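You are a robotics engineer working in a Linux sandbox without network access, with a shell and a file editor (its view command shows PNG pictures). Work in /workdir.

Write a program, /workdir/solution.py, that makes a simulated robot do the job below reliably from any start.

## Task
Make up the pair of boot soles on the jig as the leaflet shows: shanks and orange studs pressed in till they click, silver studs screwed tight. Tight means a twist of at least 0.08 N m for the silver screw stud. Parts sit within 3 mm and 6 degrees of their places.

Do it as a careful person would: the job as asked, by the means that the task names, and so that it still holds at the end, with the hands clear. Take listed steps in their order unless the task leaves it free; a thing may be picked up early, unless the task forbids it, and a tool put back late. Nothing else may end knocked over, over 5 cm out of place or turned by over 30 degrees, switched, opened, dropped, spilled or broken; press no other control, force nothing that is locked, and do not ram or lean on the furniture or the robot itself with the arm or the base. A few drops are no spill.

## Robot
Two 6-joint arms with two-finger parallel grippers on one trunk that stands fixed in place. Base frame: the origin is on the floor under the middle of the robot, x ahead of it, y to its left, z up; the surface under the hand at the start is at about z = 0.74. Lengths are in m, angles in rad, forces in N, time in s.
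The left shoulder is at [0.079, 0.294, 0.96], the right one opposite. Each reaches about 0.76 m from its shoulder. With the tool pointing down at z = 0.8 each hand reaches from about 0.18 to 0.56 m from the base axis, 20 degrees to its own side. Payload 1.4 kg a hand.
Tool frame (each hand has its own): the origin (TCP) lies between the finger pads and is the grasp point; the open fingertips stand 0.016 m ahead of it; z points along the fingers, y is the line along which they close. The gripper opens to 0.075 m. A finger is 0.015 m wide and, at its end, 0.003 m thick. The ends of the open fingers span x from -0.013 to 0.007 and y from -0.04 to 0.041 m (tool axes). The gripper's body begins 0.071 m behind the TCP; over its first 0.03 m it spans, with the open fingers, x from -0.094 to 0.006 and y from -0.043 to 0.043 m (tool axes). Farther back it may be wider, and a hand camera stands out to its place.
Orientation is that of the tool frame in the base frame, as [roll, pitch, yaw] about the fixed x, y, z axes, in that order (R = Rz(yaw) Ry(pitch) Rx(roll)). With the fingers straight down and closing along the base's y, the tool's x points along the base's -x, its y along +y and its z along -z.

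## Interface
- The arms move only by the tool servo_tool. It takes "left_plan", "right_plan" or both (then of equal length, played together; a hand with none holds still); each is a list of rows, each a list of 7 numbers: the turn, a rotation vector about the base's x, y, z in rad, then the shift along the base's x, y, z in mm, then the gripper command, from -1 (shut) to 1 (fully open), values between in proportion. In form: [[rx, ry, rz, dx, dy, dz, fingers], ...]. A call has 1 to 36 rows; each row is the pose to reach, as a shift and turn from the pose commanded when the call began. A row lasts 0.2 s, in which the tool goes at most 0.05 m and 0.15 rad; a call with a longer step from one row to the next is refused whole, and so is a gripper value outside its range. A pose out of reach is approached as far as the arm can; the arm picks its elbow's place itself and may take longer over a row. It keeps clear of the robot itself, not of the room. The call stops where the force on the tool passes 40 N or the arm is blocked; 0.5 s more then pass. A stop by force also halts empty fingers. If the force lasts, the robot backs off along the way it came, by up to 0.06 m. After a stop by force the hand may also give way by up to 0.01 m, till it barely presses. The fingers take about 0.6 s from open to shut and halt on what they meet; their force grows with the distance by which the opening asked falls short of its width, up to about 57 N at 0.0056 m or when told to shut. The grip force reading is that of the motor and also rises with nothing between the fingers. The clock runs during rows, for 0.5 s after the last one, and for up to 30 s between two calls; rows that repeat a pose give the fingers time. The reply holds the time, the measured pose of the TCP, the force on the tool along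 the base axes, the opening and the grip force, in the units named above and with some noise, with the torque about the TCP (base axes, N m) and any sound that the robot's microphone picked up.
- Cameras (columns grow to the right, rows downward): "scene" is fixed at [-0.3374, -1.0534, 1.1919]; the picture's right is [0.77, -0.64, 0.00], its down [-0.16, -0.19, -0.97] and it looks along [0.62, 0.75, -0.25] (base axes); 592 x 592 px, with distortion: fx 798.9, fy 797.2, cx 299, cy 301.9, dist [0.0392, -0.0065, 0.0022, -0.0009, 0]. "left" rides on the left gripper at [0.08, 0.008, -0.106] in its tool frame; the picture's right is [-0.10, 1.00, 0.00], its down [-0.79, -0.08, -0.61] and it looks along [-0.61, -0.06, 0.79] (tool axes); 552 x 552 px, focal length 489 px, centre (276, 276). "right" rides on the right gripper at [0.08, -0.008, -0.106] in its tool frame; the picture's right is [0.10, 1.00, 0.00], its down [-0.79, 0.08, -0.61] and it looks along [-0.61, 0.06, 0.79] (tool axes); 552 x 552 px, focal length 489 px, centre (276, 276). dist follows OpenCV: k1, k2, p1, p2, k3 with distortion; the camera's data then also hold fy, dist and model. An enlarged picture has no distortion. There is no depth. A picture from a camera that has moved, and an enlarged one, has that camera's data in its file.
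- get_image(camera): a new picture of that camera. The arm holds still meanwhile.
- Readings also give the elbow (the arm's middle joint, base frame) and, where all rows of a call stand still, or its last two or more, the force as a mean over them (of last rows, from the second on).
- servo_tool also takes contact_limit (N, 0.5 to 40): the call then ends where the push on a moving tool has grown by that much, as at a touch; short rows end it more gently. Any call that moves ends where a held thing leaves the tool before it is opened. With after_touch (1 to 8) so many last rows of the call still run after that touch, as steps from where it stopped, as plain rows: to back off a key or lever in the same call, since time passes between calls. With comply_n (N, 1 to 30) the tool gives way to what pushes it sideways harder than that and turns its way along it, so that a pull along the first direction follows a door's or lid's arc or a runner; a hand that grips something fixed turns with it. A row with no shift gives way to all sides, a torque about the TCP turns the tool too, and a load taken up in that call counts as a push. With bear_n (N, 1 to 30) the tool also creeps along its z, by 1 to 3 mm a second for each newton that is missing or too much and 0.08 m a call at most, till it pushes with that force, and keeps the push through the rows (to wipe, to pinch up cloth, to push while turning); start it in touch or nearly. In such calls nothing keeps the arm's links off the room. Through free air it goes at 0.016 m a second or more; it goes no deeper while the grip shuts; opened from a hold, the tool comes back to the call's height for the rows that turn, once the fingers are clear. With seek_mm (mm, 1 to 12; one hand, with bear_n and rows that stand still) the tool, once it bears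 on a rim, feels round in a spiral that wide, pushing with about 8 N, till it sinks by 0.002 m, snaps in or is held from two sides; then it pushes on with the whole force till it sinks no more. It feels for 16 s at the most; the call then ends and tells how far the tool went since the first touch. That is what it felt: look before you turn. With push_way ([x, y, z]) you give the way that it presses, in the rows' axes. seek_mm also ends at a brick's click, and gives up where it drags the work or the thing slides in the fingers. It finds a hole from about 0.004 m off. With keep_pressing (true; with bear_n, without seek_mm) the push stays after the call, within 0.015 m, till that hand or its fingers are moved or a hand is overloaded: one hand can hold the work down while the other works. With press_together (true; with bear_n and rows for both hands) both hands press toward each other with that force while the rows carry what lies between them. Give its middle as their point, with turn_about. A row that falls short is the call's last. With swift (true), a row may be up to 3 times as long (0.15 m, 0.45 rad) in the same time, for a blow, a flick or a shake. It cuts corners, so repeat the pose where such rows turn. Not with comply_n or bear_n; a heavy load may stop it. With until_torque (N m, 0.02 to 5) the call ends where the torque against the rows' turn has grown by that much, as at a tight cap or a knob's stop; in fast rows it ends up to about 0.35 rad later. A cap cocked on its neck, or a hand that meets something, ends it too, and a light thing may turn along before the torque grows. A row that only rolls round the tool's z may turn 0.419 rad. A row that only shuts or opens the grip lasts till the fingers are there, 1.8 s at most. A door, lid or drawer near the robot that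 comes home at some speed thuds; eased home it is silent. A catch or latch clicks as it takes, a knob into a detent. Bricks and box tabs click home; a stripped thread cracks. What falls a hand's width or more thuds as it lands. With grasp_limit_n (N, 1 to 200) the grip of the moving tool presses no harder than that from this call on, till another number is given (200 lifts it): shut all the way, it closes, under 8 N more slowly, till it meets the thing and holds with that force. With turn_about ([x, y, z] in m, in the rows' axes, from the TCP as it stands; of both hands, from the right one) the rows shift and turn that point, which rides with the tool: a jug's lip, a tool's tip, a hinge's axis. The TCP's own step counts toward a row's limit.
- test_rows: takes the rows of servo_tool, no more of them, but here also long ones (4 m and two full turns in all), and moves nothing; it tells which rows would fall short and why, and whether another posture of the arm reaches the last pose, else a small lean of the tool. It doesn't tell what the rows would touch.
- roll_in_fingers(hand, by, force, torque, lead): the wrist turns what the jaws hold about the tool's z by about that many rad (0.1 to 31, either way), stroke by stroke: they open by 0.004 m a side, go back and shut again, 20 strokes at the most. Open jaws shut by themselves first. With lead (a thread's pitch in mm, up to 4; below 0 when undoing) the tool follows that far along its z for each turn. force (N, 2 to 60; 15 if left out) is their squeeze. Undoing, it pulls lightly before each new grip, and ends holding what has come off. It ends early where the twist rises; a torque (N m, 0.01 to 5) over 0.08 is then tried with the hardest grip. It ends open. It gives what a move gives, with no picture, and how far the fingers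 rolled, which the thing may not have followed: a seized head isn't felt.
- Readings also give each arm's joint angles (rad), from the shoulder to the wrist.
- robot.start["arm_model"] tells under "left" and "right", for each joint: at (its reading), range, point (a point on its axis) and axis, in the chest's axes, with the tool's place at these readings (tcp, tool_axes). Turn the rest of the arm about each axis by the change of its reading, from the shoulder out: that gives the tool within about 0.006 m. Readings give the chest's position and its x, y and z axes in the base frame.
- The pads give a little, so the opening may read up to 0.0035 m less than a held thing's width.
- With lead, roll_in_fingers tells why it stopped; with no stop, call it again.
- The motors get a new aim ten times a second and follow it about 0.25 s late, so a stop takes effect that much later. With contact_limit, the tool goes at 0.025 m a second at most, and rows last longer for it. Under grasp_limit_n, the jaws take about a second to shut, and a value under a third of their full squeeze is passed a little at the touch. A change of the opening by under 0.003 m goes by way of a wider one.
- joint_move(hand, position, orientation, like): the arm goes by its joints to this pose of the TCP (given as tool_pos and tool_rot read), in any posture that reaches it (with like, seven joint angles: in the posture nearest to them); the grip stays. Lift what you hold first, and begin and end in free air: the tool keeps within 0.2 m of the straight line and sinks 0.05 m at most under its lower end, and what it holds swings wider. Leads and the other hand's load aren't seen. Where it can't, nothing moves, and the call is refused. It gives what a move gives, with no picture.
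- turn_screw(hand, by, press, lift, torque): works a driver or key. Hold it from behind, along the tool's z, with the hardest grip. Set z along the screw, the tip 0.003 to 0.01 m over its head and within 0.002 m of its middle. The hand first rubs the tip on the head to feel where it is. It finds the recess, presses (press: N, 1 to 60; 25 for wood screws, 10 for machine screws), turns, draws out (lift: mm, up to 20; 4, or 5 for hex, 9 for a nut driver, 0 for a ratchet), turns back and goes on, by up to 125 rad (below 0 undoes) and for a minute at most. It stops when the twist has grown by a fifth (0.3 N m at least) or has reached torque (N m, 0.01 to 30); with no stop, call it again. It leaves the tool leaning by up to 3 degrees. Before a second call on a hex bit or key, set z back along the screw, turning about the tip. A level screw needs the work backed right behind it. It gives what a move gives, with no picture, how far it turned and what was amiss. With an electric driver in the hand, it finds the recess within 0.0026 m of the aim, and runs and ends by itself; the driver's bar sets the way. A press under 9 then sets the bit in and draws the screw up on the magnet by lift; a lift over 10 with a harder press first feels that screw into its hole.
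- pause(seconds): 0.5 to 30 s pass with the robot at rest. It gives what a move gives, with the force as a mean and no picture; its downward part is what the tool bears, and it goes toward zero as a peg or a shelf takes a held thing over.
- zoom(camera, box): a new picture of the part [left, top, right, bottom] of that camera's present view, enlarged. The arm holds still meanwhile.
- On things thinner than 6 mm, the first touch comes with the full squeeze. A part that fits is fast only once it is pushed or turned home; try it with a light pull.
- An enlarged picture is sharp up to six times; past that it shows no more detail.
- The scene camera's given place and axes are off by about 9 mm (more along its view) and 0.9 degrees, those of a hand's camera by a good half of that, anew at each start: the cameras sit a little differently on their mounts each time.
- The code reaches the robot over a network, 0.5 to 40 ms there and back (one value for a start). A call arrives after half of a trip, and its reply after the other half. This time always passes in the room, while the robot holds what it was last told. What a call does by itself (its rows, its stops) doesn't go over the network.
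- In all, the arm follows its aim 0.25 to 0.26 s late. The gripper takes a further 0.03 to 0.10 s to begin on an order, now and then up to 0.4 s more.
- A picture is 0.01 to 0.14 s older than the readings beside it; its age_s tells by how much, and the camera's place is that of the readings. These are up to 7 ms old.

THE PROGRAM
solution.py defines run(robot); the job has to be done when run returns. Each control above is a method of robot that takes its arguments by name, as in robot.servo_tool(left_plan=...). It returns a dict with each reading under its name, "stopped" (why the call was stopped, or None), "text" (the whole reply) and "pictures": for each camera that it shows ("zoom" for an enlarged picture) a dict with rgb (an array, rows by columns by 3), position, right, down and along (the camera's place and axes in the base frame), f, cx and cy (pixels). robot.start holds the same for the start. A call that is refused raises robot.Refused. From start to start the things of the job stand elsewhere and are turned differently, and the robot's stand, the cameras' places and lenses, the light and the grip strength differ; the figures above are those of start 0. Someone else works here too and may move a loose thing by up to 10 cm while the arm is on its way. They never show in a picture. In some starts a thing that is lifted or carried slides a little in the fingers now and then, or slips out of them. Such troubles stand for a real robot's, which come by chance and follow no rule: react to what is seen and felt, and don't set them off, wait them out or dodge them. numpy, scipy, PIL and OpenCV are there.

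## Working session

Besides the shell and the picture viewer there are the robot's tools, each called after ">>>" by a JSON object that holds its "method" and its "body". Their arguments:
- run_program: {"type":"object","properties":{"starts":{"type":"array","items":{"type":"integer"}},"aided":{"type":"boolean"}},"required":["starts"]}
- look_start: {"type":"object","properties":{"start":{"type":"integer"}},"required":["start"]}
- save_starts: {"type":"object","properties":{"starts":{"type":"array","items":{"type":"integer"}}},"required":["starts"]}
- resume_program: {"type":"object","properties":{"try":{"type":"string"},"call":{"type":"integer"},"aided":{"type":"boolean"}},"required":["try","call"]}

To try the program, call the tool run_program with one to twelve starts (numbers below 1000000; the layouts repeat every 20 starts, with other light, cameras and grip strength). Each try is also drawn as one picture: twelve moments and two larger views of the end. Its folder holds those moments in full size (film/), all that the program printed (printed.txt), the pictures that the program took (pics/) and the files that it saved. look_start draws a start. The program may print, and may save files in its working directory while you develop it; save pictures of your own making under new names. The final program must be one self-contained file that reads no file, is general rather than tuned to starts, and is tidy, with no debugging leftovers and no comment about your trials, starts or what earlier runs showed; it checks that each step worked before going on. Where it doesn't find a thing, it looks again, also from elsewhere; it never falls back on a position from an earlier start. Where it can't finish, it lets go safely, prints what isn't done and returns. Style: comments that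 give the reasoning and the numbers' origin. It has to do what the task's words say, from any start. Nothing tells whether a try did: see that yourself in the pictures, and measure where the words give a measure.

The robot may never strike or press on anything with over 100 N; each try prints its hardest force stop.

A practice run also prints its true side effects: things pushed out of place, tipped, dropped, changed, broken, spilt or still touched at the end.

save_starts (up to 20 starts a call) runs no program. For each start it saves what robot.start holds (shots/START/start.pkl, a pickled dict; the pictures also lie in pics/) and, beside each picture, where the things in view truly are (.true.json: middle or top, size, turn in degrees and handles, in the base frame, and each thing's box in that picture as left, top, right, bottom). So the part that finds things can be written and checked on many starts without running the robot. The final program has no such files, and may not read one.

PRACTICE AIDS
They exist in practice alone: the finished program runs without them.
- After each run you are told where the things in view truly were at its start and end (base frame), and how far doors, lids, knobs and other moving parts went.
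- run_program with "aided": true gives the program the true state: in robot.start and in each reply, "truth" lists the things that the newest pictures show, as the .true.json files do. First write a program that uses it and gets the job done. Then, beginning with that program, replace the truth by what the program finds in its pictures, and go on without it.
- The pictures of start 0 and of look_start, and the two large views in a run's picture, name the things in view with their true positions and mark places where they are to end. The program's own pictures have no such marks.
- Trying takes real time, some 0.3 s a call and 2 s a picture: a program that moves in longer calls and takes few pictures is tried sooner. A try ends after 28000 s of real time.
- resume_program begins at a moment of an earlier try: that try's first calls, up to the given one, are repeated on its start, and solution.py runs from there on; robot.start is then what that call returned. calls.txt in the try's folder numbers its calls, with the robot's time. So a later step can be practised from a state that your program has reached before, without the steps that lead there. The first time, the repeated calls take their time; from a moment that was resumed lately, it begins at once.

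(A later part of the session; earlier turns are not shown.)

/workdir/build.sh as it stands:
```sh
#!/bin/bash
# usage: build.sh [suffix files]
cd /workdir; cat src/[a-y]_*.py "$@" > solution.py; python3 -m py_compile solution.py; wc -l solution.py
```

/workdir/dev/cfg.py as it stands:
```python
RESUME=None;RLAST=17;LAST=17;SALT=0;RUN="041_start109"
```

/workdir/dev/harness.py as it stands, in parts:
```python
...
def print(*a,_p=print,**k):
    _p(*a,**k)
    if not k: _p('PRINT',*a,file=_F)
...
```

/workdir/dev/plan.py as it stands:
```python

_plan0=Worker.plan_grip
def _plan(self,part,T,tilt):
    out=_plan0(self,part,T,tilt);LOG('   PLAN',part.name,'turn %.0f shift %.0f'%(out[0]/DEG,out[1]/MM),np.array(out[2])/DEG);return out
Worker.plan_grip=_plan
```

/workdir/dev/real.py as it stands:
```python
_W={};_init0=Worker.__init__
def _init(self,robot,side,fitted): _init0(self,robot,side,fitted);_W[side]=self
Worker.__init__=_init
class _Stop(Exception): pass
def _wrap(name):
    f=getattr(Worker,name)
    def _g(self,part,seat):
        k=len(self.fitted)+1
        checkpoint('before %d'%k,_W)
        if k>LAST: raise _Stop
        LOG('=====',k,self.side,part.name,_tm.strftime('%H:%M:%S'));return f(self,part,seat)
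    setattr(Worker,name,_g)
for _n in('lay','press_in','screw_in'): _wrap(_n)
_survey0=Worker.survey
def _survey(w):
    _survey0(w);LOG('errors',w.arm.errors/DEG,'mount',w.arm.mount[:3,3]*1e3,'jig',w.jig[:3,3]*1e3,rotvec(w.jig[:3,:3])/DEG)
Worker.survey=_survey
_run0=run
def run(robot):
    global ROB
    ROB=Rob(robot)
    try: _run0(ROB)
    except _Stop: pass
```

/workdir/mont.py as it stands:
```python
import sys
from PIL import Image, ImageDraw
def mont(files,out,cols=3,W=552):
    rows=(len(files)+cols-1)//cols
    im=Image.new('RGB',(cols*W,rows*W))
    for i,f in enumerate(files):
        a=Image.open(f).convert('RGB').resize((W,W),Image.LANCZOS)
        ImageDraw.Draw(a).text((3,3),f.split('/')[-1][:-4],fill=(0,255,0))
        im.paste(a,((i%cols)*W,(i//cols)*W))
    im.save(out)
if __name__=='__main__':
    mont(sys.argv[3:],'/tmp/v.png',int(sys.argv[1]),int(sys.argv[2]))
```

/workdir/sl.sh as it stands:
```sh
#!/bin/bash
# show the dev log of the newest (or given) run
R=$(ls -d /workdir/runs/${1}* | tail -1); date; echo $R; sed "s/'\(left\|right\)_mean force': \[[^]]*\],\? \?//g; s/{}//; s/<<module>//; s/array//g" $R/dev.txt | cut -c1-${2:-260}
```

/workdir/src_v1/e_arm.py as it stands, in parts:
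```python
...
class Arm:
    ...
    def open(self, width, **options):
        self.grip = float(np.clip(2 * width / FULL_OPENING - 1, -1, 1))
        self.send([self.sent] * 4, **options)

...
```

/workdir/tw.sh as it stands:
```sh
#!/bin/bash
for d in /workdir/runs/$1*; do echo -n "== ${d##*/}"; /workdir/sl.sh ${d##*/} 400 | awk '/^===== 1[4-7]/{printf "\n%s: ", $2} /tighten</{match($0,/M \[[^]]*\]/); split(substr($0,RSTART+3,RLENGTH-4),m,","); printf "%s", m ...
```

```bash
cd /workdir; ./sl.sh 044_start109 170 | grep -v "fit fits_on\|fit measure\|fit see_jig\|settle\|go<" | sed -e 's/x \[.*doubt \[[^]]*\]//' | head -70
```

```text
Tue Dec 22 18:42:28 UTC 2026
/workdir/runs/044_start109
#3 pic 1 right ['search', 'locate'] 1.1s
   PLAN clamp bar turn 180 shift 0 [43.0 12.0 0.0]
#5 pic 2 right ['see_loose', 'take'] 1.6s
   fit see_loose share 0.84 n 251  T [668.5 -341.3 751.9] [-0.2 -0.4 -67.3]
#6 t=187.9  right land<take<persist  (9, ([13.4, 4.3, -19.2])) -> [654.6 -338.2 771.4] F [0.2, 0.8, 0.3] M [0.02, 0.04, 0.0] w 0.0422 0.0   2.2s
   LAND lead [1.3 -0.4 -1.0] [0.0 0.3 -0.1] off [2.9 -0.1 4.6] [-0.2 -0.8 0.0]
#7 pic 3 right ['see_loose', 'take'] 1.2s
   fit see_loose share 0.50 n 148  T [669.9 -341.7 752.2] [-0.1 -0.6 -67.2]
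#8 t=189.2  right press<take<persist  (3, ([-6.0, 2.0, -11.7])) -> [653.0 -338.1 764.3] F [0.1, -1.1, 2.2] M [0.0, -0.03, -0.02] w 0.0422 0.2   3.6s
   PRESS (2,)  moved [-1.5 -0.0 -7.2] [0.5 0.6 -0.0]
#9 pic 4 right ['see_loose', 'take'] 1.1s
   fit see_loose share 0.42 n 120  T [669.0 -341.6 752.6] [0.1 -0.5 -67.2]
   LAND lead [1.5 -0.7 -0.3] [-0.0 0.5 -0.0] off [-0.2 0.5 -1.1] [0.0 -0.3 -0.1]
   LAND lead [1.2 -0.8 -0.2] [0.0 0.6 -0.0] off [0.5 0.2 -0.2] [-0.0 -0.2 0.0]
#12 t=195.8  right jaws<take<persist  (3, ([0.0, 0.0, 0.0])) -> [654.4 -337.5 764.9] F [-2.1, -1.2, 0.7] M [0.1, -0.06, 0.06] w 0.0174 53.0   6.6s
#13 pic 5 right ['draw_aside', 'take'] 2.4s
#14 t=197.6  right draw_aside<take<persist  (6, ([19.0, -0.4, -0.1])) -> [666.0 -337.0 765.1] F [-2.3, 0.2, 2.0] M [0.11, 0.21, 0.01] w 0.017 53.0   3.7s
#15 pic 6 right ['draw_aside', 'take'] 1.2s
```

```bash
cd /workdir; python3 mont.py 2 550 runs/044_start109/o005.jpg runs/044_start109/o006.jpg; cp -r src src_v12; echo 'RESUME=None;RLAST=17;LAST=17;SALT=0' > dev/cfg.py; ./build.sh dev/harness.py dev/cfg.py dev/real.py dev/plan.py
```

```text
1688 solution.py
```

View /tmp/v.png

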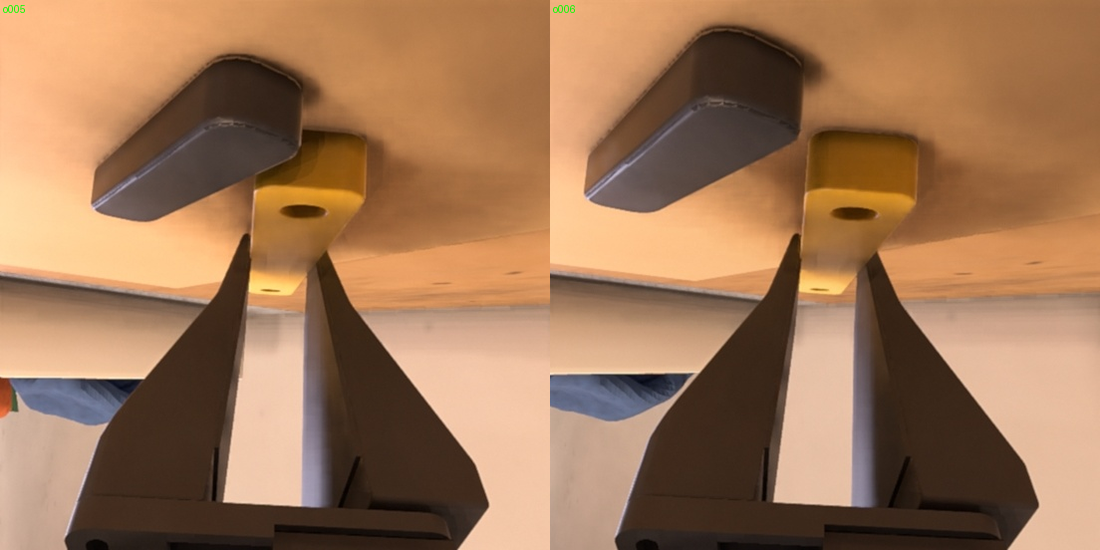

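```bash
cd /workdir; cat > /tmp/a.py <<'E'
import glob,re,numpy as np,collections,json
H={'shank':7,'orange stud':6.5,'silver stud':7,'clamp bar':15}
D=collections.defaultdict(list)
for f in sorted(glob.glob('/workdir/runs/03[45]*/dev.txt')+glob.glob('/workdir/runs/041*/dev.txt')):
    L=open(f).read().split('\n');feel=False
    for l in L:
        if ' pic ' in l: feel="'feel'" in l
        m=re.match(r'   MISS (.*?) (\[\[.*?\]\])',l)
        if m and feel:
            a=np.array(json.loads(m[2]));lat=np.hypot(a[:,0],a[:,1]).min();D[m[1]].append((H[m[1]]-a[:,2].min(),lat,f.split('/')[-2]));feel=False
for k,v in D.items():
    s=np.array([x[0] for x in v if x[1]>2.8]);print(k,len(v),len(s),np.percentile(s,[0,1,5,50,95,99,100]).round(1))
    print('  big',[(round(a,1),round(b,1),r) for a,b,r in v if a>2.0 and b>2.8])
    print('  near',[(round(a,1),round(b,1)) for a,b,r in v if b<=2.8])
E
python3 /tmp/a.py; python3 dev/stat.py 041 | tail -30
```

```text
clamp bar 34 34 [-2.3 -1.4  0.4  0.9  1.2  1.8  2. ]
  big []
  near []
shank 72 70 [-0.6 -0.6 -0.5  0.   4.   6.4  6.4]
  big [(np.float64(6.3), np.float64(6.0), '041_start109'), (np.float64(6.4), np.float64(8.3), '041_start109'), (np.float64(6.3), np.float64(7.9), '041_start109'), (np.float64(6.4), np.float64(8.5), '041_start109')]
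  near [(np.float64(-0.5), np.float64(2.6)), (np.float64(-0.3), np.float64(2.3))]
orange stud 270 264 [-1.6 -0.9 -0.7 -0.4  0.1  0.6  4.3]
  big [(np.float64(4.3), np.float64(2.8), '034_start79')]
  near [(np.float64(-0.3), np.float64(2.5)), (np.float64(-0.5), np.float64(2.8)), (np.float64(0.4), np.float64(1.9)), (np.float64(-0.2), np.float64(2.5)), (np.float64(-0.1), np.float64(2.5)), (np.float64(0.0), np.float64(2.3))]
silver stud 149 132 [-2.9 -2.6 -2.1 -0.4  0.3  0.6  0.7]
  big []
  near [(np.float64(-0.7), np.float64(1.8)), (np.float64(-0.7), np.float64(1.8)), (np.float64(-0.7), np.float64(2.1)), (np.float64(-0.7), np.float64(2.2)), (np.float64(-0.6), np.float64(2.1)), (np.float64(-0.7), np.float64(2.1)), (np.float64(-0.5), np.float64(1.8)), (np.float64(-0.4), np.float64(1.9)), (np.float64(-0.5), np.float64(1.9)), (np.float64(0.0), np.float64(1.3)), (np.float64(0.0), np.float64(1.4)), (np.float64(0.0), np.float64(1.4)), (np.float64(-0.1), np.float64(2.7)), (np.float64(-0.1), np.float64(1.4)), (np.float64(-0.3), np.float64(1.3)), (np.float64(-0.6), np.float64(1.8)), (np.float64(-0.7), np.float64(1.8))]
  6 left orange stud 17:30:44 41s tilt 38.9 held [9.6 0.3 19.0]  (-3.2,4.9,6.7) (-0.5,-0.2,0.8) 2
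  7 left orange stud 17:32:12 30s tilt 36.9 held [7.5 0.1 19.2]  (-1.3,3.4,6.7) (-0.5,-0.2,0.9) 2
  8 left orange stud 17:33:16 38s tilt 31.0 held [7.3 0.2 20.4]  (-3.2,3.1,6.6) (-0.8,0.0,0.9) 2
  9 left orange stud 17:34:37 44s tilt 24.8 held [4.8 0.2 21.0]  (-6.5,5.4,6.5) 1
  10 right orange stud 17:35:58 30s tilt 42.8 held [8.3 0.5 19.1]  (-2.6,-2.9,7.0) (-1.1,0.3,0.8) 2
  11 right orange stud 17:37:04 37s tilt 38.4 held [9.1 0.0 19.2]  (-3.7,-2.3,6.6) (-0.8,0.1,0.9) 2
  12 right orange stud 17:38:16 32s tilt 32.6 held [7.7 -0.1 20.1]  (-1.2,-4.1,6.8) (-0.7,-0.0,0.8) 2
  13 right orange stud 17:39:37 54s tilt 33.6 held [6.3 -0.0 21.2]  (-3.6,-3.8,6.9) (2.8,3.1,6.4) 2
  14 right silver stud 17:41:31 161s tilt 13.4 held [1.8 0.1 19.3] strokes 13 (-1.8,-2.5,7.3) (-0.0,-0.4,6.1) 2
  15 right silver stud 17:49:05 156s tilt 12.9 held [3.3 0.0 17.9] strokes 13 (-1.8,-2.8,6.5) (0.0,-0.6,6.5) 2
  16 left silver stud 17:56:58 142s tilt 13.2 held [1.6 0.1 19.4] strokes 13 (-2.2,4.0,7.0) (-0.0,-0.3,6.0) 2
  17 left silver stud 18:03:07 148s tilt 13.3 held [1.9 0.2 18.7] strokes 13 (-2.4,3.0,6.8) (-0.1,-0.4,6.0) 2 Both soles are made up.
/workdir/runs/041_start99
  1 right right sole 17:23:54 43s tilt 28.4 held [32.7 2.2 -4.7]  (-0.4,-0.3,16.9 | -0.8,-1.0,15.9) (-0.6,-0.3,6.1 | -0.6,-0.3,6.1) (-0.8,-0.1,1.2 | -0.7,0.1,1.4) 3
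  2 left left sole 17:25:14 44s tilt 28.5 held [29.9 -1.2 -3.9]  (5.9,-2.2,24.6 | 5.6,-1.8,25.7) (-0.9,-0.1,17.5 | -1.1,0.4,16.8) (-1.0,-0.8,6.2 | -1.0,-0.7,6.2) (-0.8,-0.7,0.8 | -0.7,-0.7,0.6) 4
  3 right clamp bar 17:26:36 64s tilt 44.9 held [7.3 0.2 23.1]  (-6.3,-3.8,14.6 | -5.9,-4.1,14.4) (0.0,0.6,9.1 | 0.6,0.2,8.3) (0.3,0.7,0.3 | 0.6,0.6,-0.0) 3 Trying again: the clamp bar lay askew.
  4 right shank 17:28:44 51s tilt 25.1 held [5.5 0.1 22.8]  (-3.0,-2.6,6.9) (1.6,0.0,2.9) 2
  5 left shank 17:30:11 44s tilt 25.2 held [4.2 -0.2 19.8]  (-1.1,3.7,6.6) 1
  6 left orange stud 17:31:30 28s tilt 39.1 held [9.4 -0.0 18.0]  (-4.3,4.0,6.9) 1
  7 left orange stud 17:32:34 37s tilt 34.8 held [8.8 -0.1 18.4]  (-5.3,4.3,6.7) 1
  8 left orange stud 17:33:45 46s tilt 29.4 held [5.8 0.1 21.2]  (-4.8,3.7,6.9) (3.7,-2.2,6.6) 2
  9 left orange stud 17:35:18 41s tilt 25.3 held [5.1 -0.1 20.0]  (-2.8,3.7,6.4) 1
  10 right orange stud 17:36:31 36s tilt 47.3 held [11.4 -0.2 18.2]  (-3.2,-3.0,6.8) 1
  11 right orange stud 17:37:44 40s tilt 43.3 held [10.2 -0.2 18.6]  (-1.7,-4.6,6.9) (-0.2,-0.1,0.9) 2
  12 right orange stud 17:39:04 40s tilt 38.9 held [9.5 -0.1 19.3]  (-4.0,-2.6,6.8) 1
  13 right orange stud 17:40:23 31s tilt 32.5 held [7.5 -0.3 19.9]  (-1.6,-3.7,6.9) (-0.3,0.0,0.8) 2
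  14 right silver stud 17:41:29 139s tilt 13.4 held [1.3 -0.0 21.6] strokes 13 (-3.0,-2.9,7.8) (0.2,-0.4,6.3) 2
  15 right silver stud 17:47:51 141s tilt 13.2 held [1.5 -0.1 20.3] strokes 13 (-2.2,-2.2,7.7) (0.1,-0.6,6.3) 2
  16 left silver stud 17:53:54 137s tilt 13.3 held [3.1 0.1 19.4] strokes 13 (-4.7,5.0,6.9) (-0.2,-0.1,5.9) 2
  17 left silver stud 18:01:07 142s tilt 12.9 held [2.2 0.2 19.4] strokes 13 (-3.7,4.1,7.0) (-0.1,-0.2,6.1) 2 Both soles are made up.
```

>>> {"method": "run_program", "body": {"starts": [110,111,112,113,114,115,116,117,118,119,120,121]}}

```text
start 110: the program ran to its end; ended at 1120 s after 603 calls; force stops 0; side effects: none; picture: runs/045_start110/film.png
truly, at the start (base frame, m): left boot sole middle [0.565, 0.368, 0.757], turned -89.0 degrees; right boot sole middle [0.552, -0.439, 0.757], turned -86.0 degrees; yellow clamp bar middle [0.649, -0.318, 0.758], turned -88.0 degrees; black shank middle [0.611, 0.241, 0.754], turned 3.0 degrees; orange stud middle [0.517, 0.212, 0.756], turned -87.0 degrees; orange stud middle [0.515, 0.262, 0.756], turned -87.0 degrees; orange stud middle [0.562, 0.214, 0.756], turned -87.0 degrees; orange stud middle [0.56, 0.264, 0.756], turned -87.0 degrees; silver screw stud middle [0.472, 0.21, 0.757], turned -87.0 degrees; silver screw stud middle [0.47, 0.26, 0.757], turned -87.0 degrees; black shank middle [0.588, -0.31, 0.754], turned 2.0 degrees; orange stud middle [0.493, -0.287, 0.756], turned -88.0 degrees; orange stud middle [0.494, -0.337, 0.756], turned -88.0 degrees; orange stud middle [0.538, -0.286, 0.756], turned -88.0 degrees; orange stud middle [0.539, -0.336, 0.756], turned -88.0 degrees; silver screw stud middle [0.448, -0.289, 0.757], turned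 -88.0 degrees
truly, at the end (base frame, m): left boot sole middle [0.567, 0.069, 0.756], turned -91.0 degrees; right boot sole middle [0.567, -0.039, 0.756], turned -91.0 degrees; yellow clamp bar middle [0.511, 0.015, 0.766], turned 90.0 degrees; black shank middle [0.561, 0.072, 0.762], turned 90.0 degrees; orange stud middle [0.659, 0.085, 0.764], turned -90.0 degrees; orange stud middle [0.659, 0.044, 0.764], turned -93.0 degrees; orange stud middle [0.613, 0.097, 0.764], turned -96.0 degrees; orange stud middle [0.613, 0.039, 0.764], turned -102.0 degrees; silver screw stud middle [0.468, 0.089, 0.766], turned -29.0 degrees; silver screw stud middle [0.468, 0.051, 0.766], turned -33.0 degrees; black shank middle [0.56, -0.042, 0.762], turned 89.0 degrees; orange stud middle [0.659, -0.016, 0.764], turned -87.0 degrees; orange stud middle [0.658, -0.057, 0.764], turned -42.0 degrees; orange stud middle [0.613, -0.011, 0.764], turned -72.0 degrees; orange stud middle [0.612, -0.069, 0.764], turned -52.0 degrees; silver screw stud middle [0.468, -0.019, 0.766], turned 35.0 degrees
Both soles are made up.

start 111: the program ran to its end; ended at 1236 s after 675 calls; force stops 0; side effects: none; picture: runs/045_start111/film.png
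truly, at the start (base frame, m): left boot sole middle [0.572, 0.345, 0.757], turned -89.0 degrees; right boot sole middle [0.567, -0.428, 0.757], turned -88.0 degrees; yellow clamp bar middle [0.667, -0.31, 0.758], turned -90.0 degrees; black shank middle [0.619, 0.22, 0.754], turned 3.0 degrees; orange stud middle [0.526, 0.189, 0.756], turned -87.0 degrees; orange stud middle [0.523, 0.239, 0.756], turned -87.0 degrees; orange stud middle [0.571, 0.192, 0.756], turned -87.0 degrees; orange stud middle [0.568, 0.242, 0.756], turned -87.0 degrees; silver screw stud middle [0.481, 0.187, 0.757], turned -87.0 degrees; silver screw stud middle [0.478, 0.237, 0.757], turned -87.0 degrees; black shank middle [0.607, -0.3, 0.754], turned 0.0 degrees; orange stud middle [0.512, -0.275, 0.756], turned -90.0 degrees; orange stud middle [0.512, -0.325, 0.756], turned -90.0 degrees; orange stud middle [0.557, -0.275, 0.756], turned -90.0 degrees; orange stud middle [0.557, -0.325, 0.756], turned -90.0 degrees; silver screw stud middle [0.467, -0.275, 0.757], turned -90.0 degrees
truly, at the end (base frame, m): left boot sole middle [0.567, 0.069, 0.756], turned -91.0 degrees; right boot sole middle [0.566, -0.039, 0.756], turned -91.0 degrees; yellow clamp bar middle [0.511, 0.016, 0.766], turned 89.0 degrees; black shank middle [0.561, 0.072, 0.762], turned 89.0 degrees; orange stud middle [0.66, 0.085, 0.764], turned -90.0 degrees; orange stud middle [0.659, 0.044, 0.764], turned -94.0 degrees; orange stud middle [0.614, 0.098, 0.764], turned -97.0 degrees; orange stud middle [0.613, 0.04, 0.764], turned -102.0 degrees; silver screw stud middle [0.469, 0.089, 0.766], turned -30.0 degrees; silver screw stud middle [0.468, 0.051, 0.766], turned -34.0 degrees; black shank middle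 [0.56, -0.042, 0.762], turned -91.0 degrees; orange stud middle [0.659, -0.016, 0.764], turned -90.0 degrees; orange stud middle [0.658, -0.057, 0.764], turned -45.0 degrees; orange stud middle [0.613, -0.01, 0.764], turned -75.0 degrees; orange stud middle [0.612, -0.068, 0.764], turned -56.0 degrees; silver screw stud middle [0.468, -0.018, 0.766], turned 33.0 degrees
Trying again: the clamp bar lay askew.
Trying again: the clamp bar lay askew.
Both soles are made up.

start 112: the program ran to its end; ended at 1171 s after 624 calls; force stops 0; side effects: none; picture: runs/045_start112/film.png
truly, at the start (base frame, m): left boot sole middle [0.565, 0.347, 0.757], turned -91.0 degrees; right boot sole middle [0.55, -0.436, 0.757], turned -92.0 degrees; yellow clamp bar middle [0.659, -0.326, 0.758], turned -94.0 degrees; black shank middle [0.608, 0.22, 0.754], turned 1.0 degrees; orange stud middle [0.513, 0.193, 0.756], turned -89.0 degrees; orange stud middle [0.512, 0.243, 0.756], turned -89.0 degrees; orange stud middle [0.558, 0.194, 0.756], turned -89.0 degrees; orange stud middle [0.557, 0.244, 0.756], turned -89.0 degrees; silver screw stud middle [0.468, 0.192, 0.757], turned -89.0 degrees; silver screw stud middle [0.467, 0.242, 0.757], turned -89.0 degrees; black shank middle [0.6, -0.312, 0.754], turned -4.0 degrees; orange stud middle [0.507, -0.28, 0.756], turned -94.0 degrees; orange stud middle [0.503, -0.329, 0.756], turned -94.0 degrees; orange stud middle [0.552, -0.283, 0.756], turned -94.0 degrees; orange stud middle [0.548, -0.333, 0.756], turned -94.0 degrees; silver screw stud middle [0.462, -0.276, 0.757], turned -94.0 degrees
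truly, at the end (base frame, m): left boot sole middle [0.567, 0.069, 0.756], turned -91.0 degrees; right boot sole middle [0.567, -0.039, 0.756], turned -91.0 degrees; yellow clamp bar middle [0.511, 0.016, 0.766], turned -90.0 degrees; black shank middle [0.561, 0.072, 0.762], turned 90.0 degrees; orange stud middle [0.659, 0.085, 0.764], turned -86.0 degrees; orange stud middle [0.659, 0.044, 0.764], turned -90.0 degrees; orange stud middle [0.614, 0.098, 0.764], turned -98.0 degrees; orange stud middle [0.613, 0.04, 0.764], turned -106.0 degrees; silver screw stud middle [0.468, 0.089, 0.766], turned -30.0 degrees; silver screw stud middle [0.468, 0.051, 0.766], turned -34.0 degrees; black shank middle [0.561, -0.042, 0.762], turned -91.0 degrees; orange stud middle [0.658, -0.057, 0.764], turned -92.0 degrees; orange stud middle [0.659, -0.016, 0.764], turned -88.0 degrees; orange stud middle [0.612, -0.068, 0.764], turned -78.0 degrees; orange stud middle [0.613, -0.01, 0.764], turned -73.0 degrees; silver screw stud middle [0.467, -0.057, 0.766], turned 29.0 degrees
Trying again: the clamp bar lay askew.
Trying again: the orange stud is no longer where it was seen.
Trying again: the orange stud does not show in the fingers as it should.
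Both soles are made up.

start 113: the program ran to its end; ended at 1157 s after 638 calls; force stops 0; side effects: none; picture: runs/045_start113/film.png
truly, at the start (base frame, m): left boot sole middle [0.567, 0.358, 0.757], turned -88.0 degrees; right boot sole middle [0.547, -0.44, 0.757], turned -94.0 degrees; yellow clamp bar middle [0.658, -0.333, 0.758], turned -96.0 degrees; black shank middle [0.616, 0.233, 0.754], turned 4.0 degrees; orange stud middle [0.523, 0.202, 0.756], turned -86.0 degrees; orange stud middle [0.519, 0.252, 0.756], turned -86.0 degrees; orange stud middle [0.568, 0.205, 0.756], turned -86.0 degrees; orange stud middle [0.564, 0.255, 0.756], turned -86.0 degrees; silver screw stud middle [0.478, 0.199, 0.757], turned -86.0 degrees; silver screw stud middle [0.475, 0.249, 0.757], turned -86.0 degrees; black shank middle [0.6, -0.317, 0.754], turned -6.0 degrees; orange stud middle [0.507, -0.283, 0.756], turned -96.0 degrees; orange stud middle [0.503, -0.333, 0.756], turned -96.0 degrees; orange stud middle [0.552, -0.287, 0.756], turned -96.0 degrees; orange stud middle [0.547, -0.337, 0.756], turned -96.0 degrees; silver screw stud middle [0.463, -0.278, 0.757], turned -96.0 degrees
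truly, at the end (base frame, m): left boot sole middle [0.568, 0.069, 0.756], turned -91.0 degrees; right boot sole middle [0.567, -0.039, 0.756], turned -91.0 degrees; yellow clamp bar middle [0.511, 0.016, 0.766], turned -91.0 degrees; black shank middle [0.562, 0.072, 0.762], turned 89.0 degrees; orange stud middle [0.66, 0.085, 0.764], turned -90.0 degrees; orange stud middle [0.659, 0.044, 0.764], turned -92.0 degrees; orange stud middle [0.614, 0.098, 0.764], turned -101.0 degrees; orange stud middle [0.613, 0.04, 0.764], turned -107.0 degrees; silver screw stud middle [0.469, 0.089, 0.766], turned -29.0 degrees; silver screw stud middle [0.468, 0.051, 0.766], turned -33.0 degrees; black shank middle [0.561, -0.042, 0.762], turned -91.0 degrees; orange stud middle [0.659, -0.057, 0.764], turned -92.0 degrees; orange stud middle [0.659, -0.016, 0.764], turned -91.0 degrees; orange stud middle [0.612, -0.068, 0.764], turned -79.0 degrees; orange stud middle [0.613, -0.01, 0.764], turned -74.0 degrees; silver screw stud middle [0.468, -0.057, 0.766], turned 30.0 degrees
Trying again: the clamp bar lay askew.
Trying again: the left arm refused a move: row 1 steps farther than a row can; nothing moved.
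Both soles are made up.

start 114: the program ran to its end; ended at 1175 s after 631 calls; force stops 0; side effects: none; picture: runs/045_start114/film.png
truly, at the start (base frame, m): left boot sole middle [0.575, 0.344, 0.757], turned -94.0 degrees; right boot sole middle [0.555, -0.442, 0.757], turned -90.0 degrees; yellow clamp bar middle [0.66, -0.328, 0.758], turned -92.0 degrees; black shank middle [0.611, 0.215, 0.754], turned -2.0 degrees; orange stud middle [0.515, 0.192, 0.756], turned -92.0 degrees; orange stud middle [0.517, 0.242, 0.756], turned -92.0 degrees; orange stud middle [0.56, 0.191, 0.756], turned -92.0 degrees; orange stud middle [0.561, 0.241, 0.756], turned -92.0 degrees; silver screw stud middle [0.47, 0.194, 0.757], turned -92.0 degrees; silver screw stud middle [0.472, 0.244, 0.757], turned -92.0 degrees; black shank middle [0.601, -0.316, 0.754], turned -2.0 degrees; orange stud middle [0.507, -0.287, 0.756], turned -92.0 degrees; orange stud middle [0.505, -0.337, 0.756], turned -92.0 degrees; orange stud middle [0.552, -0.289, 0.756], turned -92.0 degrees; orange stud middle [0.55, -0.339, 0.756], turned -92.0 degrees; silver screw stud middle [0.462, -0.285, 0.757], turned -92.0 degrees
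truly, at the end (base frame, m): left boot sole middle [0.567, 0.069, 0.756], turned -91.0 degrees; right boot sole middle [0.567, -0.039, 0.756], turned -91.0 degrees; yellow clamp bar middle [0.511, 0.015, 0.766], turned 90.0 degrees; black shank middle [0.561, 0.072, 0.762], turned 90.0 degrees; orange stud middle [0.614, 0.097, 0.764], turned -101.0 degrees; silver screw stud middle [0.468, 0.051, 0.766], turned -32.0 degrees; silver screw stud middle [0.469, 0.089, 0.766], turned -29.0 degrees; black shank middle [0.561, -0.042, 0.762], turned -91.0 degrees; orange stud middle [0.659, -0.057, 0.764], turned -90.0 degrees; orange stud middle [0.659, -0.016, 0.764], turned -43.0 degrees; orange stud middle [0.613, -0.069, 0.764], turned -75.0 degrees; orange stud middle [0.613, -0.011, 0.764], turned -48.0 degrees; right sole board middle [0.558, -0.384, 0.746], turned -92.0 degrees; left sole board middle [0.573, 0.286, 0.746], turned -92.0 degrees
Trying again: the clamp bar lay askew.
Both soles are made up.

start 115: the program ran to its end; ended at 1205 s after 646 calls; force stops 0; side effects: none; picture: runs/045_start115/film.png
truly, at the start (base frame, m): left boot sole middle [0.567, 0.343, 0.757], turned -92.0 degrees; right boot sole middle [0.546, -0.436, 0.757], turned -91.0 degrees; yellow clamp bar middle [0.652, -0.323, 0.758], turned -93.0 degrees; black shank middle [0.607, 0.215, 0.754], turned 0.0 degrees; orange stud middle [0.512, 0.19, 0.756], turned -90.0 degrees; orange stud middle [0.512, 0.24, 0.756], turned -90.0 degrees; orange stud middle [0.557, 0.19, 0.756], turned -90.0 degrees; orange stud middle [0.557, 0.24, 0.756], turned -90.0 degrees; silver screw stud middle [0.467, 0.19, 0.757], turned -90.0 degrees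; silver screw stud middle [0.467, 0.24, 0.757], turned -90.0 degrees; black shank middle [0.592, -0.31, 0.754], turned -3.0 degrees; orange stud middle [0.498, -0.28, 0.756], turned -93.0 degrees; orange stud middle [0.496, -0.33, 0.756], turned -93.0 degrees; orange stud middle [0.543, -0.282, 0.756], turned -93.0 degrees; orange stud middle [0.541, -0.332, 0.756], turned -93.0 degrees; silver screw stud middle [0.453, -0.278, 0.757], turned -93.0 degrees
truly, at the end (base frame, m): left boot sole middle [0.567, 0.069, 0.756], turned -91.0 degrees; right boot sole middle [0.567, -0.039, 0.756], turned -91.0 degrees; yellow clamp bar middle [0.511, 0.015, 0.766], turned -90.0 degrees; black shank middle [0.561, 0.072, 0.762], turned 89.0 degrees; orange stud middle [0.659, 0.085, 0.764], turned -85.0 degrees; orange stud middle [0.659, 0.044, 0.764], turned -89.0 degrees; orange stud middle [0.613, 0.097, 0.764], turned -98.0 degrees; orange stud middle [0.613, 0.039, 0.764], turned -103.0 degrees; silver screw stud middle [0.468, 0.089, 0.766], turned -28.0 degrees; silver screw stud middle [0.468, 0.051, 0.766], turned -31.0 degrees; black shank middle [0.561, -0.042, 0.762], turned -91.0 degrees; orange stud middle [0.658, -0.057, 0.764], turned -88.0 degrees; orange stud middle [0.659, -0.016, 0.764], turned -45.0 degrees; orange stud middle [0.612, -0.069, 0.764], turned -78.0 degrees; orange stud middle [0.613, -0.011, 0.764], turned -48.0 degrees; silver screw stud middle [0.467, -0.057, 0.766], turned 30.0 degrees
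Trying again: the clamp bar lay askew.
Both soles are made up.

start 116: the program ran to its end; ended at 1297 s after 708 calls; force stops 0; side effects: none; picture: runs/045_start116/film.png
truly, at the start (base frame, m): left boot sole middle [0.58, 0.346, 0.757], turned -96.0 degrees; right boot sole middle [0.558, -0.44, 0.757], turned -85.0 degrees; yellow clamp bar middle [0.652, -0.317, 0.758], turned -87.0 degrees; black shank middle [0.612, 0.216, 0.754], turned -4.0 degrees; orange stud middle [0.515, 0.197, 0.756], turned -94.0 degrees; orange stud middle [0.518, 0.247, 0.756], turned -94.0 degrees; orange stud middle [0.56, 0.194, 0.756], turned -94.0 degrees; orange stud middle [0.563, 0.244, 0.756], turned -94.0 degrees; silver screw stud middle [0.47, 0.2, 0.757], turned -94.0 degrees; silver screw stud middle [0.474, 0.25, 0.757], turned -94.0 degrees; black shank middle [0.591, -0.31, 0.754], turned 3.0 degrees; orange stud middle [0.495, -0.29, 0.756], turned -87.0 degrees; orange stud middle [0.498, -0.34, 0.756], turned -87.0 degrees; orange stud middle [0.54, -0.288, 0.756], turned -87.0 degrees; orange stud middle [0.543, -0.338, 0.756], turned -87.0 degrees; silver screw stud middle [0.45, -0.292, 0.757], turned -87.0 degrees
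truly, at the end (base frame, m): left boot sole middle [0.567, 0.069, 0.756], turned -91.0 degrees; right boot sole middle [0.566, -0.039, 0.756], turned -91.0 degrees; yellow clamp bar middle [0.51, 0.015, 0.766], turned 90.0 degrees; black shank middle [0.561, 0.072, 0.762], turned 89.0 degrees; orange stud middle [0.658, 0.044, 0.764], turned -94.0 degrees; orange stud middle [0.659, 0.085, 0.764], turned -90.0 degrees; orange stud middle [0.612, 0.039, 0.764], turned -106.0 degrees; orange stud middle [0.613, 0.097, 0.764], turned -98.0 degrees; silver screw stud middle [0.467, 0.051, 0.766], turned -32.0 degrees; silver screw stud middle [0.468, 0.089, 0.766], turned -27.0 degrees; black shank middle [0.56, -0.042, 0.762], turned 89.0 degrees; orange stud middle [0.658, -0.016, 0.764], turned -45.0 degrees; orange stud middle [0.658, -0.057, 0.764], turned -47.0 degrees; orange stud middle [0.612, -0.011, 0.764], turned -53.0 degrees; orange stud middle [0.612, -0.069, 0.764], turned -58.0 degrees; silver screw stud middle [0.467, -0.019, 0.766], turned 36.0 degrees
Trying again: the clamp bar lay askew.
Both soles are made up.

start 117: the program ran to its end; ended at 1147 s after 632 calls; force stops 0; side effects: none; picture: runs/045_start117/film.png
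truly, at the start (base frame, m): left boot sole middle [0.565, 0.374, 0.757], turned -84.0 degrees; right boot sole middle [0.581, -0.43, 0.757], turned -79.0 degrees; yellow clamp bar middle [0.662, -0.299, 0.758], turned -81.0 degrees; black shank middle [0.622, 0.253, 0.754], turned 8.0 degrees; orange stud middle [0.532, 0.215, 0.756], turned -82.0 degrees; orange stud middle [0.525, 0.265, 0.756], turned -82.0 degrees; orange stud middle [0.576, 0.221, 0.756], turned -82.0 degrees; orange stud middle [0.569, 0.271, 0.756], turned -82.0 degrees; silver screw stud middle [0.487, 0.209, 0.757], turned -82.0 degrees; silver screw stud middle [0.48, 0.258, 0.757], turned -82.0 degrees; black shank middle [0.601, -0.298, 0.754], turned 9.0 degrees; orange stud middle [0.504, -0.287, 0.756], turned -81.0 degrees; orange stud middle [0.511, -0.337, 0.756], turned -81.0 degrees; orange stud middle [0.548, -0.281, 0.756], turned -81.0 degrees; orange stud middle [0.556, -0.33, 0.756], turned -81.0 degrees; silver screw stud middle [0.459, -0.294, 0.757], turned -81.0 degrees
truly, at the end (base frame, m): left boot sole middle [0.567, 0.069, 0.756], turned -91.0 degrees; right boot sole middle [0.567, -0.039, 0.756], turned -91.0 degrees; yellow clamp bar middle [0.511, 0.016, 0.766], turned 90.0 degrees; black shank middle [0.561, 0.072, 0.762], turned 89.0 degrees; orange stud middle [0.659, 0.085, 0.764], turned -91.0 degrees; orange stud middle [0.614, 0.098, 0.764], turned -92.0 degrees; orange stud middle [0.613, 0.04, 0.764], turned -102.0 degrees; silver screw stud middle [0.468, 0.089, 0.766], turned -29.0 degrees; silver screw stud middle [0.468, 0.051, 0.766], turned -33.0 degrees; black shank middle [0.561, -0.042, 0.762], turned 89.0 degrees; orange stud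 middle [0.659, -0.016, 0.764], turned -45.0 degrees; orange stud middle [0.659, -0.057, 0.764], turned -50.0 degrees; orange stud middle [0.613, -0.01, 0.764], turned -53.0 degrees; orange stud middle [0.612, -0.068, 0.764], turned -53.0 degrees; silver screw stud middle [0.468, -0.019, 0.766], turned 33.0 degrees; silver screw stud middle [0.468, -0.057, 0.766], turned 29.0 degrees
Trying again: the clamp bar lay askew.
Both soles are made up.

start 118: the program ran to its end; ended at 1172 s after 627 calls; force stops 0; side effects: none; picture: runs/045_start118/film.png
truly, at the start (base frame, m): left boot sole middle [0.556, 0.366, 0.757], turned -86.0 degrees; right boot sole middle [0.561, -0.431, 0.757], turned -87.0 degrees; yellow clamp bar middle [0.659, -0.311, 0.758], turned -89.0 degrees; black shank middle [0.61, 0.243, 0.754], turned 6.0 degrees; orange stud middle [0.518, 0.208, 0.756], turned -84.0 degrees; orange stud middle [0.512, 0.258, 0.756], turned -84.0 degrees; orange stud middle [0.563, 0.213, 0.756], turned -84.0 degrees; orange stud middle [0.557, 0.263, 0.756], turned -84.0 degrees; silver screw stud middle [0.473, 0.203, 0.757], turned -84.0 degrees; silver screw stud middle [0.468, 0.253, 0.757], turned -84.0 degrees; black shank middle [0.599, -0.302, 0.754], turned 1.0 degrees; orange stud middle [0.503, -0.279, 0.756], turned -89.0 degrees; orange stud middle [0.504, -0.329, 0.756], turned -89.0 degrees; orange stud middle [0.548, -0.278, 0.756], turned -89.0 degrees; orange stud middle [0.549, -0.328, 0.756], turned -89.0 degrees; silver screw stud middle [0.458, -0.28, 0.757], turned -89.0 degrees
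truly, at the end (base frame, m): left boot sole middle [0.567, 0.069, 0.756], turned -91.0 degrees; right boot sole middle [0.567, -0.039, 0.756], turned -91.0 degrees; yellow clamp bar middle [0.511, 0.015, 0.766], turned 90.0 degrees; black shank middle [0.561, 0.072, 0.762], turned 90.0 degrees; orange stud middle [0.659, 0.085, 0.764], turned -84.0 degrees; orange stud middle [0.659, 0.044, 0.764], turned -89.0 degrees; orange stud middle [0.613, 0.097, 0.764], turned -91.0 degrees; orange stud middle [0.613, 0.039, 0.764], turned -103.0 degrees; silver screw stud middle [0.468, 0.089, 0.766], turned -28.0 degrees; silver screw stud middle [0.468, 0.051, 0.766], turned -32.0 degrees; black shank middle [0.561, -0.042, 0.762], turned 89.0 degrees; orange stud middle [0.659, -0.016, 0.764], turned -88.0 degrees; orange stud middle [0.658, -0.057, 0.764], turned -43.0 degrees; orange stud middle [0.613, -0.011, 0.764], turned -73.0 degrees; orange stud middle [0.612, -0.069, 0.764], turned -55.0 degrees; silver screw stud middle [0.468, -0.019, 0.766], turned 35.0 degrees
Trying again: the clamp bar lay askew.
Both soles are made up.

start 119: the program ran to its end; ended at 1259 s after 678 calls; force stops 0; side effects: none; picture: runs/045_start119/film.png
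truly, at the start (base frame, m): left boot sole middle [0.556, 0.358, 0.757], turned -83.0 degrees; right boot sole middle [0.567, -0.438, 0.757], turned -85.0 degrees; yellow clamp bar middle [0.661, -0.315, 0.758], turned -87.0 degrees; black shank middle [0.616, 0.238, 0.754], turned 9.0 degrees; orange stud middle [0.526, 0.198, 0.756], turned -81.0 degrees; orange stud middle [0.518, 0.248, 0.756], turned -81.0 degrees; orange stud middle [0.57, 0.205, 0.756], turned -81.0 degrees; orange stud middle [0.562, 0.255, 0.756], turned -81.0 degrees; silver screw stud middle [0.481, 0.191, 0.757], turned -81.0 degrees; silver screw stud middle [0.474, 0.241, 0.757], turned -81.0 degrees; black shank middle [0.601, -0.308, 0.754], turned 3.0 degrees; orange stud middle [0.504, -0.288, 0.756], turned -87.0 degrees; orange stud middle [0.507, -0.338, 0.756], turned -87.0 degrees; orange stud middle [0.549, -0.286, 0.756], turned -87.0 degrees; orange stud middle [0.552, -0.335, 0.756], turned -87.0 degrees; silver screw stud middle [0.459, -0.29, 0.757], turned -87.0 degrees
truly, at the end (base frame, m): left boot sole middle [0.567, 0.069, 0.756], turned -91.0 degrees; right boot sole middle [0.567, -0.039, 0.756], turned -91.0 degrees; yellow clamp bar middle [0.511, 0.015, 0.766], turned 90.0 degrees; black shank middle [0.561, 0.072, 0.762], turned 90.0 degrees; orange stud middle [0.659, 0.085, 0.764], turned -89.0 degrees; orange stud middle [0.659, 0.044, 0.764], turned -94.0 degrees; orange stud middle [0.613, 0.097, 0.764], turned -91.0 degrees; orange stud middle [0.613, 0.039, 0.764], turned -105.0 degrees; silver screw stud middle [0.468, 0.089, 0.766], turned -29.0 degrees; silver screw stud middle [0.468, 0.051, 0.766], turned -34.0 degrees; black shank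 middle [0.561, -0.042, 0.762], turned 88.0 degrees; orange stud middle [0.659, -0.016, 0.764], turned -45.0 degrees; orange stud middle [0.658, -0.057, 0.764], turned -51.0 degrees; orange stud middle [0.613, -0.011, 0.764], turned -73.0 degrees; orange stud middle [0.612, -0.069, 0.764], turned -57.0 degrees; silver screw stud middle [0.467, -0.057, 0.766], turned 30.0 degrees
Trying again: the clamp bar lay askew.
Trying again: the clamp bar lay askew.
Both soles are made up.

start 120: the program ran to its end; ended at 1296 s after 720 calls; force stops 0; side effects: none; picture: runs/045_start120/film.png
truly, at the start (base frame, m): left boot sole middle [0.575, 0.362, 0.757], turned -92.0 degrees; right boot sole middle [0.552, -0.437, 0.757], turned -84.0 degrees; yellow clamp bar middle [0.645, -0.313, 0.758], turned -86.0 degrees; black shank middle [0.616, 0.234, 0.754], turned 0.0 degrees; orange stud middle [0.521, 0.209, 0.756], turned -90.0 degrees; orange stud middle [0.52, 0.259, 0.756], turned -90.0 degrees; orange stud middle [0.566, 0.209, 0.756], turned -90.0 degrees; orange stud middle [0.565, 0.259, 0.756], turned -90.0 degrees; silver screw stud middle [0.476, 0.208, 0.757], turned -90.0 degrees; silver screw stud middle [0.475, 0.258, 0.757], turned -90.0 degrees; black shank middle [0.584, -0.306, 0.754], turned 4.0 degrees; orange stud middle [0.488, -0.288, 0.756], turned -86.0 degrees; orange stud middle [0.491, -0.337, 0.756], turned -86.0 degrees; orange stud middle [0.533, -0.285, 0.756], turned -86.0 degrees; orange stud middle [0.536, -0.335, 0.756], turned -86.0 degrees; silver screw stud middle [0.443, -0.29, 0.757], turned -86.0 degrees
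truly, at the end (base frame, m): left boot sole middle [0.567, 0.069, 0.756], turned -91.0 degrees; right boot sole middle [0.567, -0.039, 0.756], turned -91.0 degrees; yellow clamp bar middle [0.511, 0.015, 0.766], turned 90.0 degrees; black shank middle [0.561, 0.072, 0.762], turned 90.0 degrees; orange stud middle [0.613, 0.097, 0.764], turned -97.0 degrees; orange stud middle [0.613, 0.039, 0.764], turned -102.0 degrees; silver screw stud middle [0.468, 0.088, 0.766], turned -28.0 degrees; silver screw stud middle [0.468, 0.05, 0.766], turned -32.0 degrees; orange stud middle [0.659, -0.016, 0.764], turned -43.0 degrees; orange stud middle [0.658, -0.057, 0.764], turned -48.0 degrees; orange stud middle [0.613, -0.011, 0.764], turned -53.0 degrees; orange stud middle [0.612, -0.069, 0.764], turned -58.0 degrees; right sole board middle [0.549, -0.379, 0.746], turned -86.0 degrees; left sole board middle [0.576, 0.304, 0.746], turned -89.0 degrees
Trying again: the clamp bar lay askew.
Trying again: the silver stud did not find its place.
Both soles are made up.

start 121: the program ran to its end; ended at 1119 s after 605 calls; force stops 0; side effects: none; picture: runs/045_start121/film.png
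truly, at the start (base frame, m): left boot sole middle [0.567, 0.364, 0.757], turned -86.0 degrees; right boot sole middle [0.543, -0.435, 0.757], turned -88.0 degrees; yellow clamp bar middle [0.643, -0.317, 0.758], turned -90.0 degrees; black shank middle [0.619, 0.241, 0.754], turned 6.0 degrees; orange stud middle [0.527, 0.206, 0.756], turned -84.0 degrees; orange stud middle [0.522, 0.256, 0.756], turned -84.0 degrees; orange stud middle [0.572, 0.211, 0.756], turned -84.0 degrees; orange stud middle [0.567, 0.261, 0.756], turned -84.0 degrees; silver screw stud middle [0.483, 0.202, 0.757], turned -84.0 degrees; silver screw stud middle [0.478, 0.252, 0.757], turned -84.0 degrees; black shank middle [0.583, -0.307, 0.754], turned 0.0 degrees; orange stud middle [0.488, -0.282, 0.756], turned -90.0 degrees; orange stud middle [0.488, -0.332, 0.756], turned -90.0 degrees; orange stud middle [0.533, -0.282, 0.756], turned -90.0 degrees; orange stud middle [0.533, -0.332, 0.756], turned -90.0 degrees; silver screw stud middle [0.443, -0.282, 0.757], turned -90.0 degrees
truly, at the end (base frame, m): left boot sole middle [0.568, 0.069, 0.756], turned -91.0 degrees; right boot sole middle [0.567, -0.039, 0.756], turned -91.0 degrees; yellow clamp bar middle [0.511, 0.016, 0.766], turned 89.0 degrees; black shank middle [0.562, 0.072, 0.762], turned 89.0 degrees; orange stud middle [0.66, 0.085, 0.764], turned -85.0 degrees; orange stud middle [0.659, 0.044, 0.764], turned -89.0 degrees; orange stud middle [0.614, 0.098, 0.764], turned -95.0 degrees; orange stud middle [0.613, 0.04, 0.764], turned -103.0 degrees; silver screw stud middle [0.469, 0.089, 0.766], turned -29.0 degrees; silver screw stud middle [0.469, 0.051, 0.766], turned -32.0 degrees; black shank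 middle [0.561, -0.042, 0.762], turned 89.0 degrees; orange stud middle [0.659, -0.016, 0.764], turned -89.0 degrees; orange stud middle [0.659, -0.057, 0.764], turned -45.0 degrees; orange stud middle [0.613, -0.01, 0.764], turned -74.0 degrees; orange stud middle [0.612, -0.068, 0.764], turned -57.0 degrees; silver screw stud middle [0.468, -0.019, 0.766], turned 34.0 degrees
Trying again: the clamp bar lay askew.
Both soles are made up.
```

```bash
cd /workdir; ./tw.sh 045 | tail -14; for s in 112 113 120; do echo "#### $s"; grep -n "PRINT" runs/045_start$s/dev.txt; done; n=$(grep -n "refused a move" runs/045_start113/dev.txt | cut -d: -f1); sed -n "$((n-14)),$((n+8))p" runs/045_start113/dev.txt | cut -c1-220; python3 - <<'E'
import cv2,glob,numpy as np
print(cv2.imread('/workdir/runs/045_start114/film.png').shape)
E
```

```text
14: ............ [S r3 0.01] 0.15 0.22 0.29 0.11
15: ............ [S r3 0.08] 0.14 0.26 0.09
16: ............ [S r3 0.07] 0.17 0.24 0.37 0.16
17: ............ [S r3 -0.07] 0.14 0.16 0.23 0.28 0.17
== 045_start120
14: ............ [S r3 0.08] 0.25 0.23 0.35 0.15
15: ............ [S r3 0.01] 0.17 0.2 0.31 0.13
16: ............ [S r3 0.03] 0.15 0.3 0.07
17: ............ [S r3 0.1] 0.21 0.21 0.29 0.15
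== 045_start121
14: ............ [S r3 0.03] 0.21 0.23 0.35 0.11
15: ............ [S r2 0.05] 0.15 0.24 0.19 0.29 0.15
16: ............ [S r3 -0.05] 0.15 0.25 0.25 0.23 0.27 0.12
17: ............ [S r3 0.01] 0.18 0.22 0.32 0.12
#### 112
184:PRINT Trying again: the clamp bar lay askew.
511:PRINT Trying again: the orange stud is no longer where it was seen.
625:PRINT Trying again: the orange stud does not show in the fingers as it should.
1293:PRINT Both soles are made up.
#### 113
187:PRINT Trying again: the clamp bar lay askew.
1193:PRINT Trying again: the left arm refused a move: row 1 steps farther than a row can; nothing moved.
1278:PRINT Both soles are made up.
#### 120
185:PRINT Trying again: the clamp bar lay askew.
1198:PRINT Trying again: the silver stud did not find its place.
1500:PRINT Both soles are made up.
   LAND lead [1.6 -0.5 -1.9] [-0.1 -0.4 0.9] off [-0.5 1.2 0.7] [0.1 -0.2 -0.1]
#573 pic 159 left ['see_work', 'enter'] 1.2s
   fit measure share 0.75 n 49 x [-0.4 0.1 0.4 0.0 -0.1 -0.0 -0.1 0.2 0.0 0.2] doubt [0.7 0.2 0.7 0.4 0.3 0.4] T [455.8 87.7 770.2] [-0.0 -0.1 61.5]
   fit see_jig share 0.94 n 147 x [0.1 0.3 0.1 -0.0 -0.0 0.0 -0.0 0.1 0.4 -0.3] doubt [0.1 0.1 0.3 0.2 0.1 0.1] T [498.5 14.4 751.2] [-0.1 0.1 0.2]
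#574 t=1023.9  left land<enter<once  (10, array([-0.0, -0.5, -0.4])) -> [468.3 78.9 791.1] F [-0.9, 0.2, -0.3] M [-0.06, 0.04, 0.0] w 0.0138 53.9   4.2s
   LAND lead [1.9 -0.0 -0.9] [-0.1 -0.4 1.0] off [-0.5 -0.8 -1.5] [-0.0 0.0 -0.1]
#575 pic 160 left ['see_work', 'enter'] 1.9s
   fit measure share 0.80 n 52 x [-0.3 -0.0 0.3 -0.0 -0.1 -0.0 -0.1 0.2 0.0 0.2] doubt [0.7 0.2 0.7 0.3 0.3 0.4] T [455.0 86.3 767.8] [-0.1 0.1 61.5]
   fit see_jig share 0.94 n 141 x [-0.1 -0.7 0.0 -0.0 -0.0 -0.2 -0.0 0.0 0.4 -0.2] doubt [0.1 0.1 0.3 0.1 0.1 0.1] T [498.4 14.0 751.2] [-0.2 0.1 -0.1]
#576 t=1026.8  left press<enter<once  (11, array([-4.0, 2.2, -6.5])) -> [468.7 79.2 789.4] F [0.1, -0.1, 1.7] M [-0.1, -0.12, -0.03] w 0.0138 54.1   7.6s
   PRESS (2,) {'stir': 1.5} moved [0.2 0.5 -1.6] [0.3 0.1 0.2]
#577 pic 161 left ['see_work', 'enter'] 1.3s
   fit see_jig share 0.93 n 133 x [0.3 0.2 -0.0 -0.0 -0.0 0.1 -0.0 0.0 0.3 -0.4] doubt [0.1 0.2 0.3 0.2 0.1 0.1] T [498.7 14.1 751.2] [-0.2 0.1 0.0]
   MISS silver stud [[-0.1, -0.3, 5.9]] lean [0.4 0.1 0.3] held [4.0 0.2 20.8] tilt 13.3
PRINT Trying again: the left arm refused a move: row 1 steps farther than a row can; nothing moved.
#579 t=1029.9  left go<enter<once  (12, array([0.7, 8.1, 18.2])) -> [466.4 91.1 804.0] F [-1.4, 1.8, -0.6] M [0.02, -0.01, -0.04] w 0.0138 54.5   4.3s
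#580 pic 162 left ['see_work', 'enter'] 1.2s
   fit measure share 0.76 n 51 x [-0.4 0.0 0.5 0.0 -0.1 0.0 -0.1 0.2 0.0 0.1] doubt [0.7 0.2 0.6 0.4 0.3 0.4] T [452.8 98.1 781.1] [0.5 0.2 61.0]
   fit see_jig share 0.90 n 173 x [-1.6 -0.9 0.5 -0.3 0.2 -0.4 -0.0 0.3 0.4 -0.3] doubt [0.2 0.2 0.7 0.3 0.2 0.1] T [497.9 13.7 751.8] [-0.4 0.1 -0.1]
#581 t=1032.3  left land<feel<enter  (9, array([0.9, -6.7, -11.2])) -> [466.6 84.2 792.1] F [-1.1, 0.7, 0.3] M [-0.01, 0.01, -0.04] w 0.0138 54.3   4.7s
   LAND lead [2.1 -1.6 -1.1] [-0.5 -0.4 0.9] off [-0.6 -0.4 -0.8] [0.3 -0.3 -0.3]
#582 t=1033.4  left press<feel<enter  (3, array([-4.0, 2.2, -6.4])) -> [466.6 83.9 790.6] F [-0.3, -0.9, 1.3] M [0.05, 0.01, -0.01] w 0.0138 53.9   2.8s
   PRESS (2,) {} moved [0.1 -0.2 -1.5] [0.0 -0.0 0.0]
(1000, 1280, 3)
```

View /workdir/runs/045_start120/film.png

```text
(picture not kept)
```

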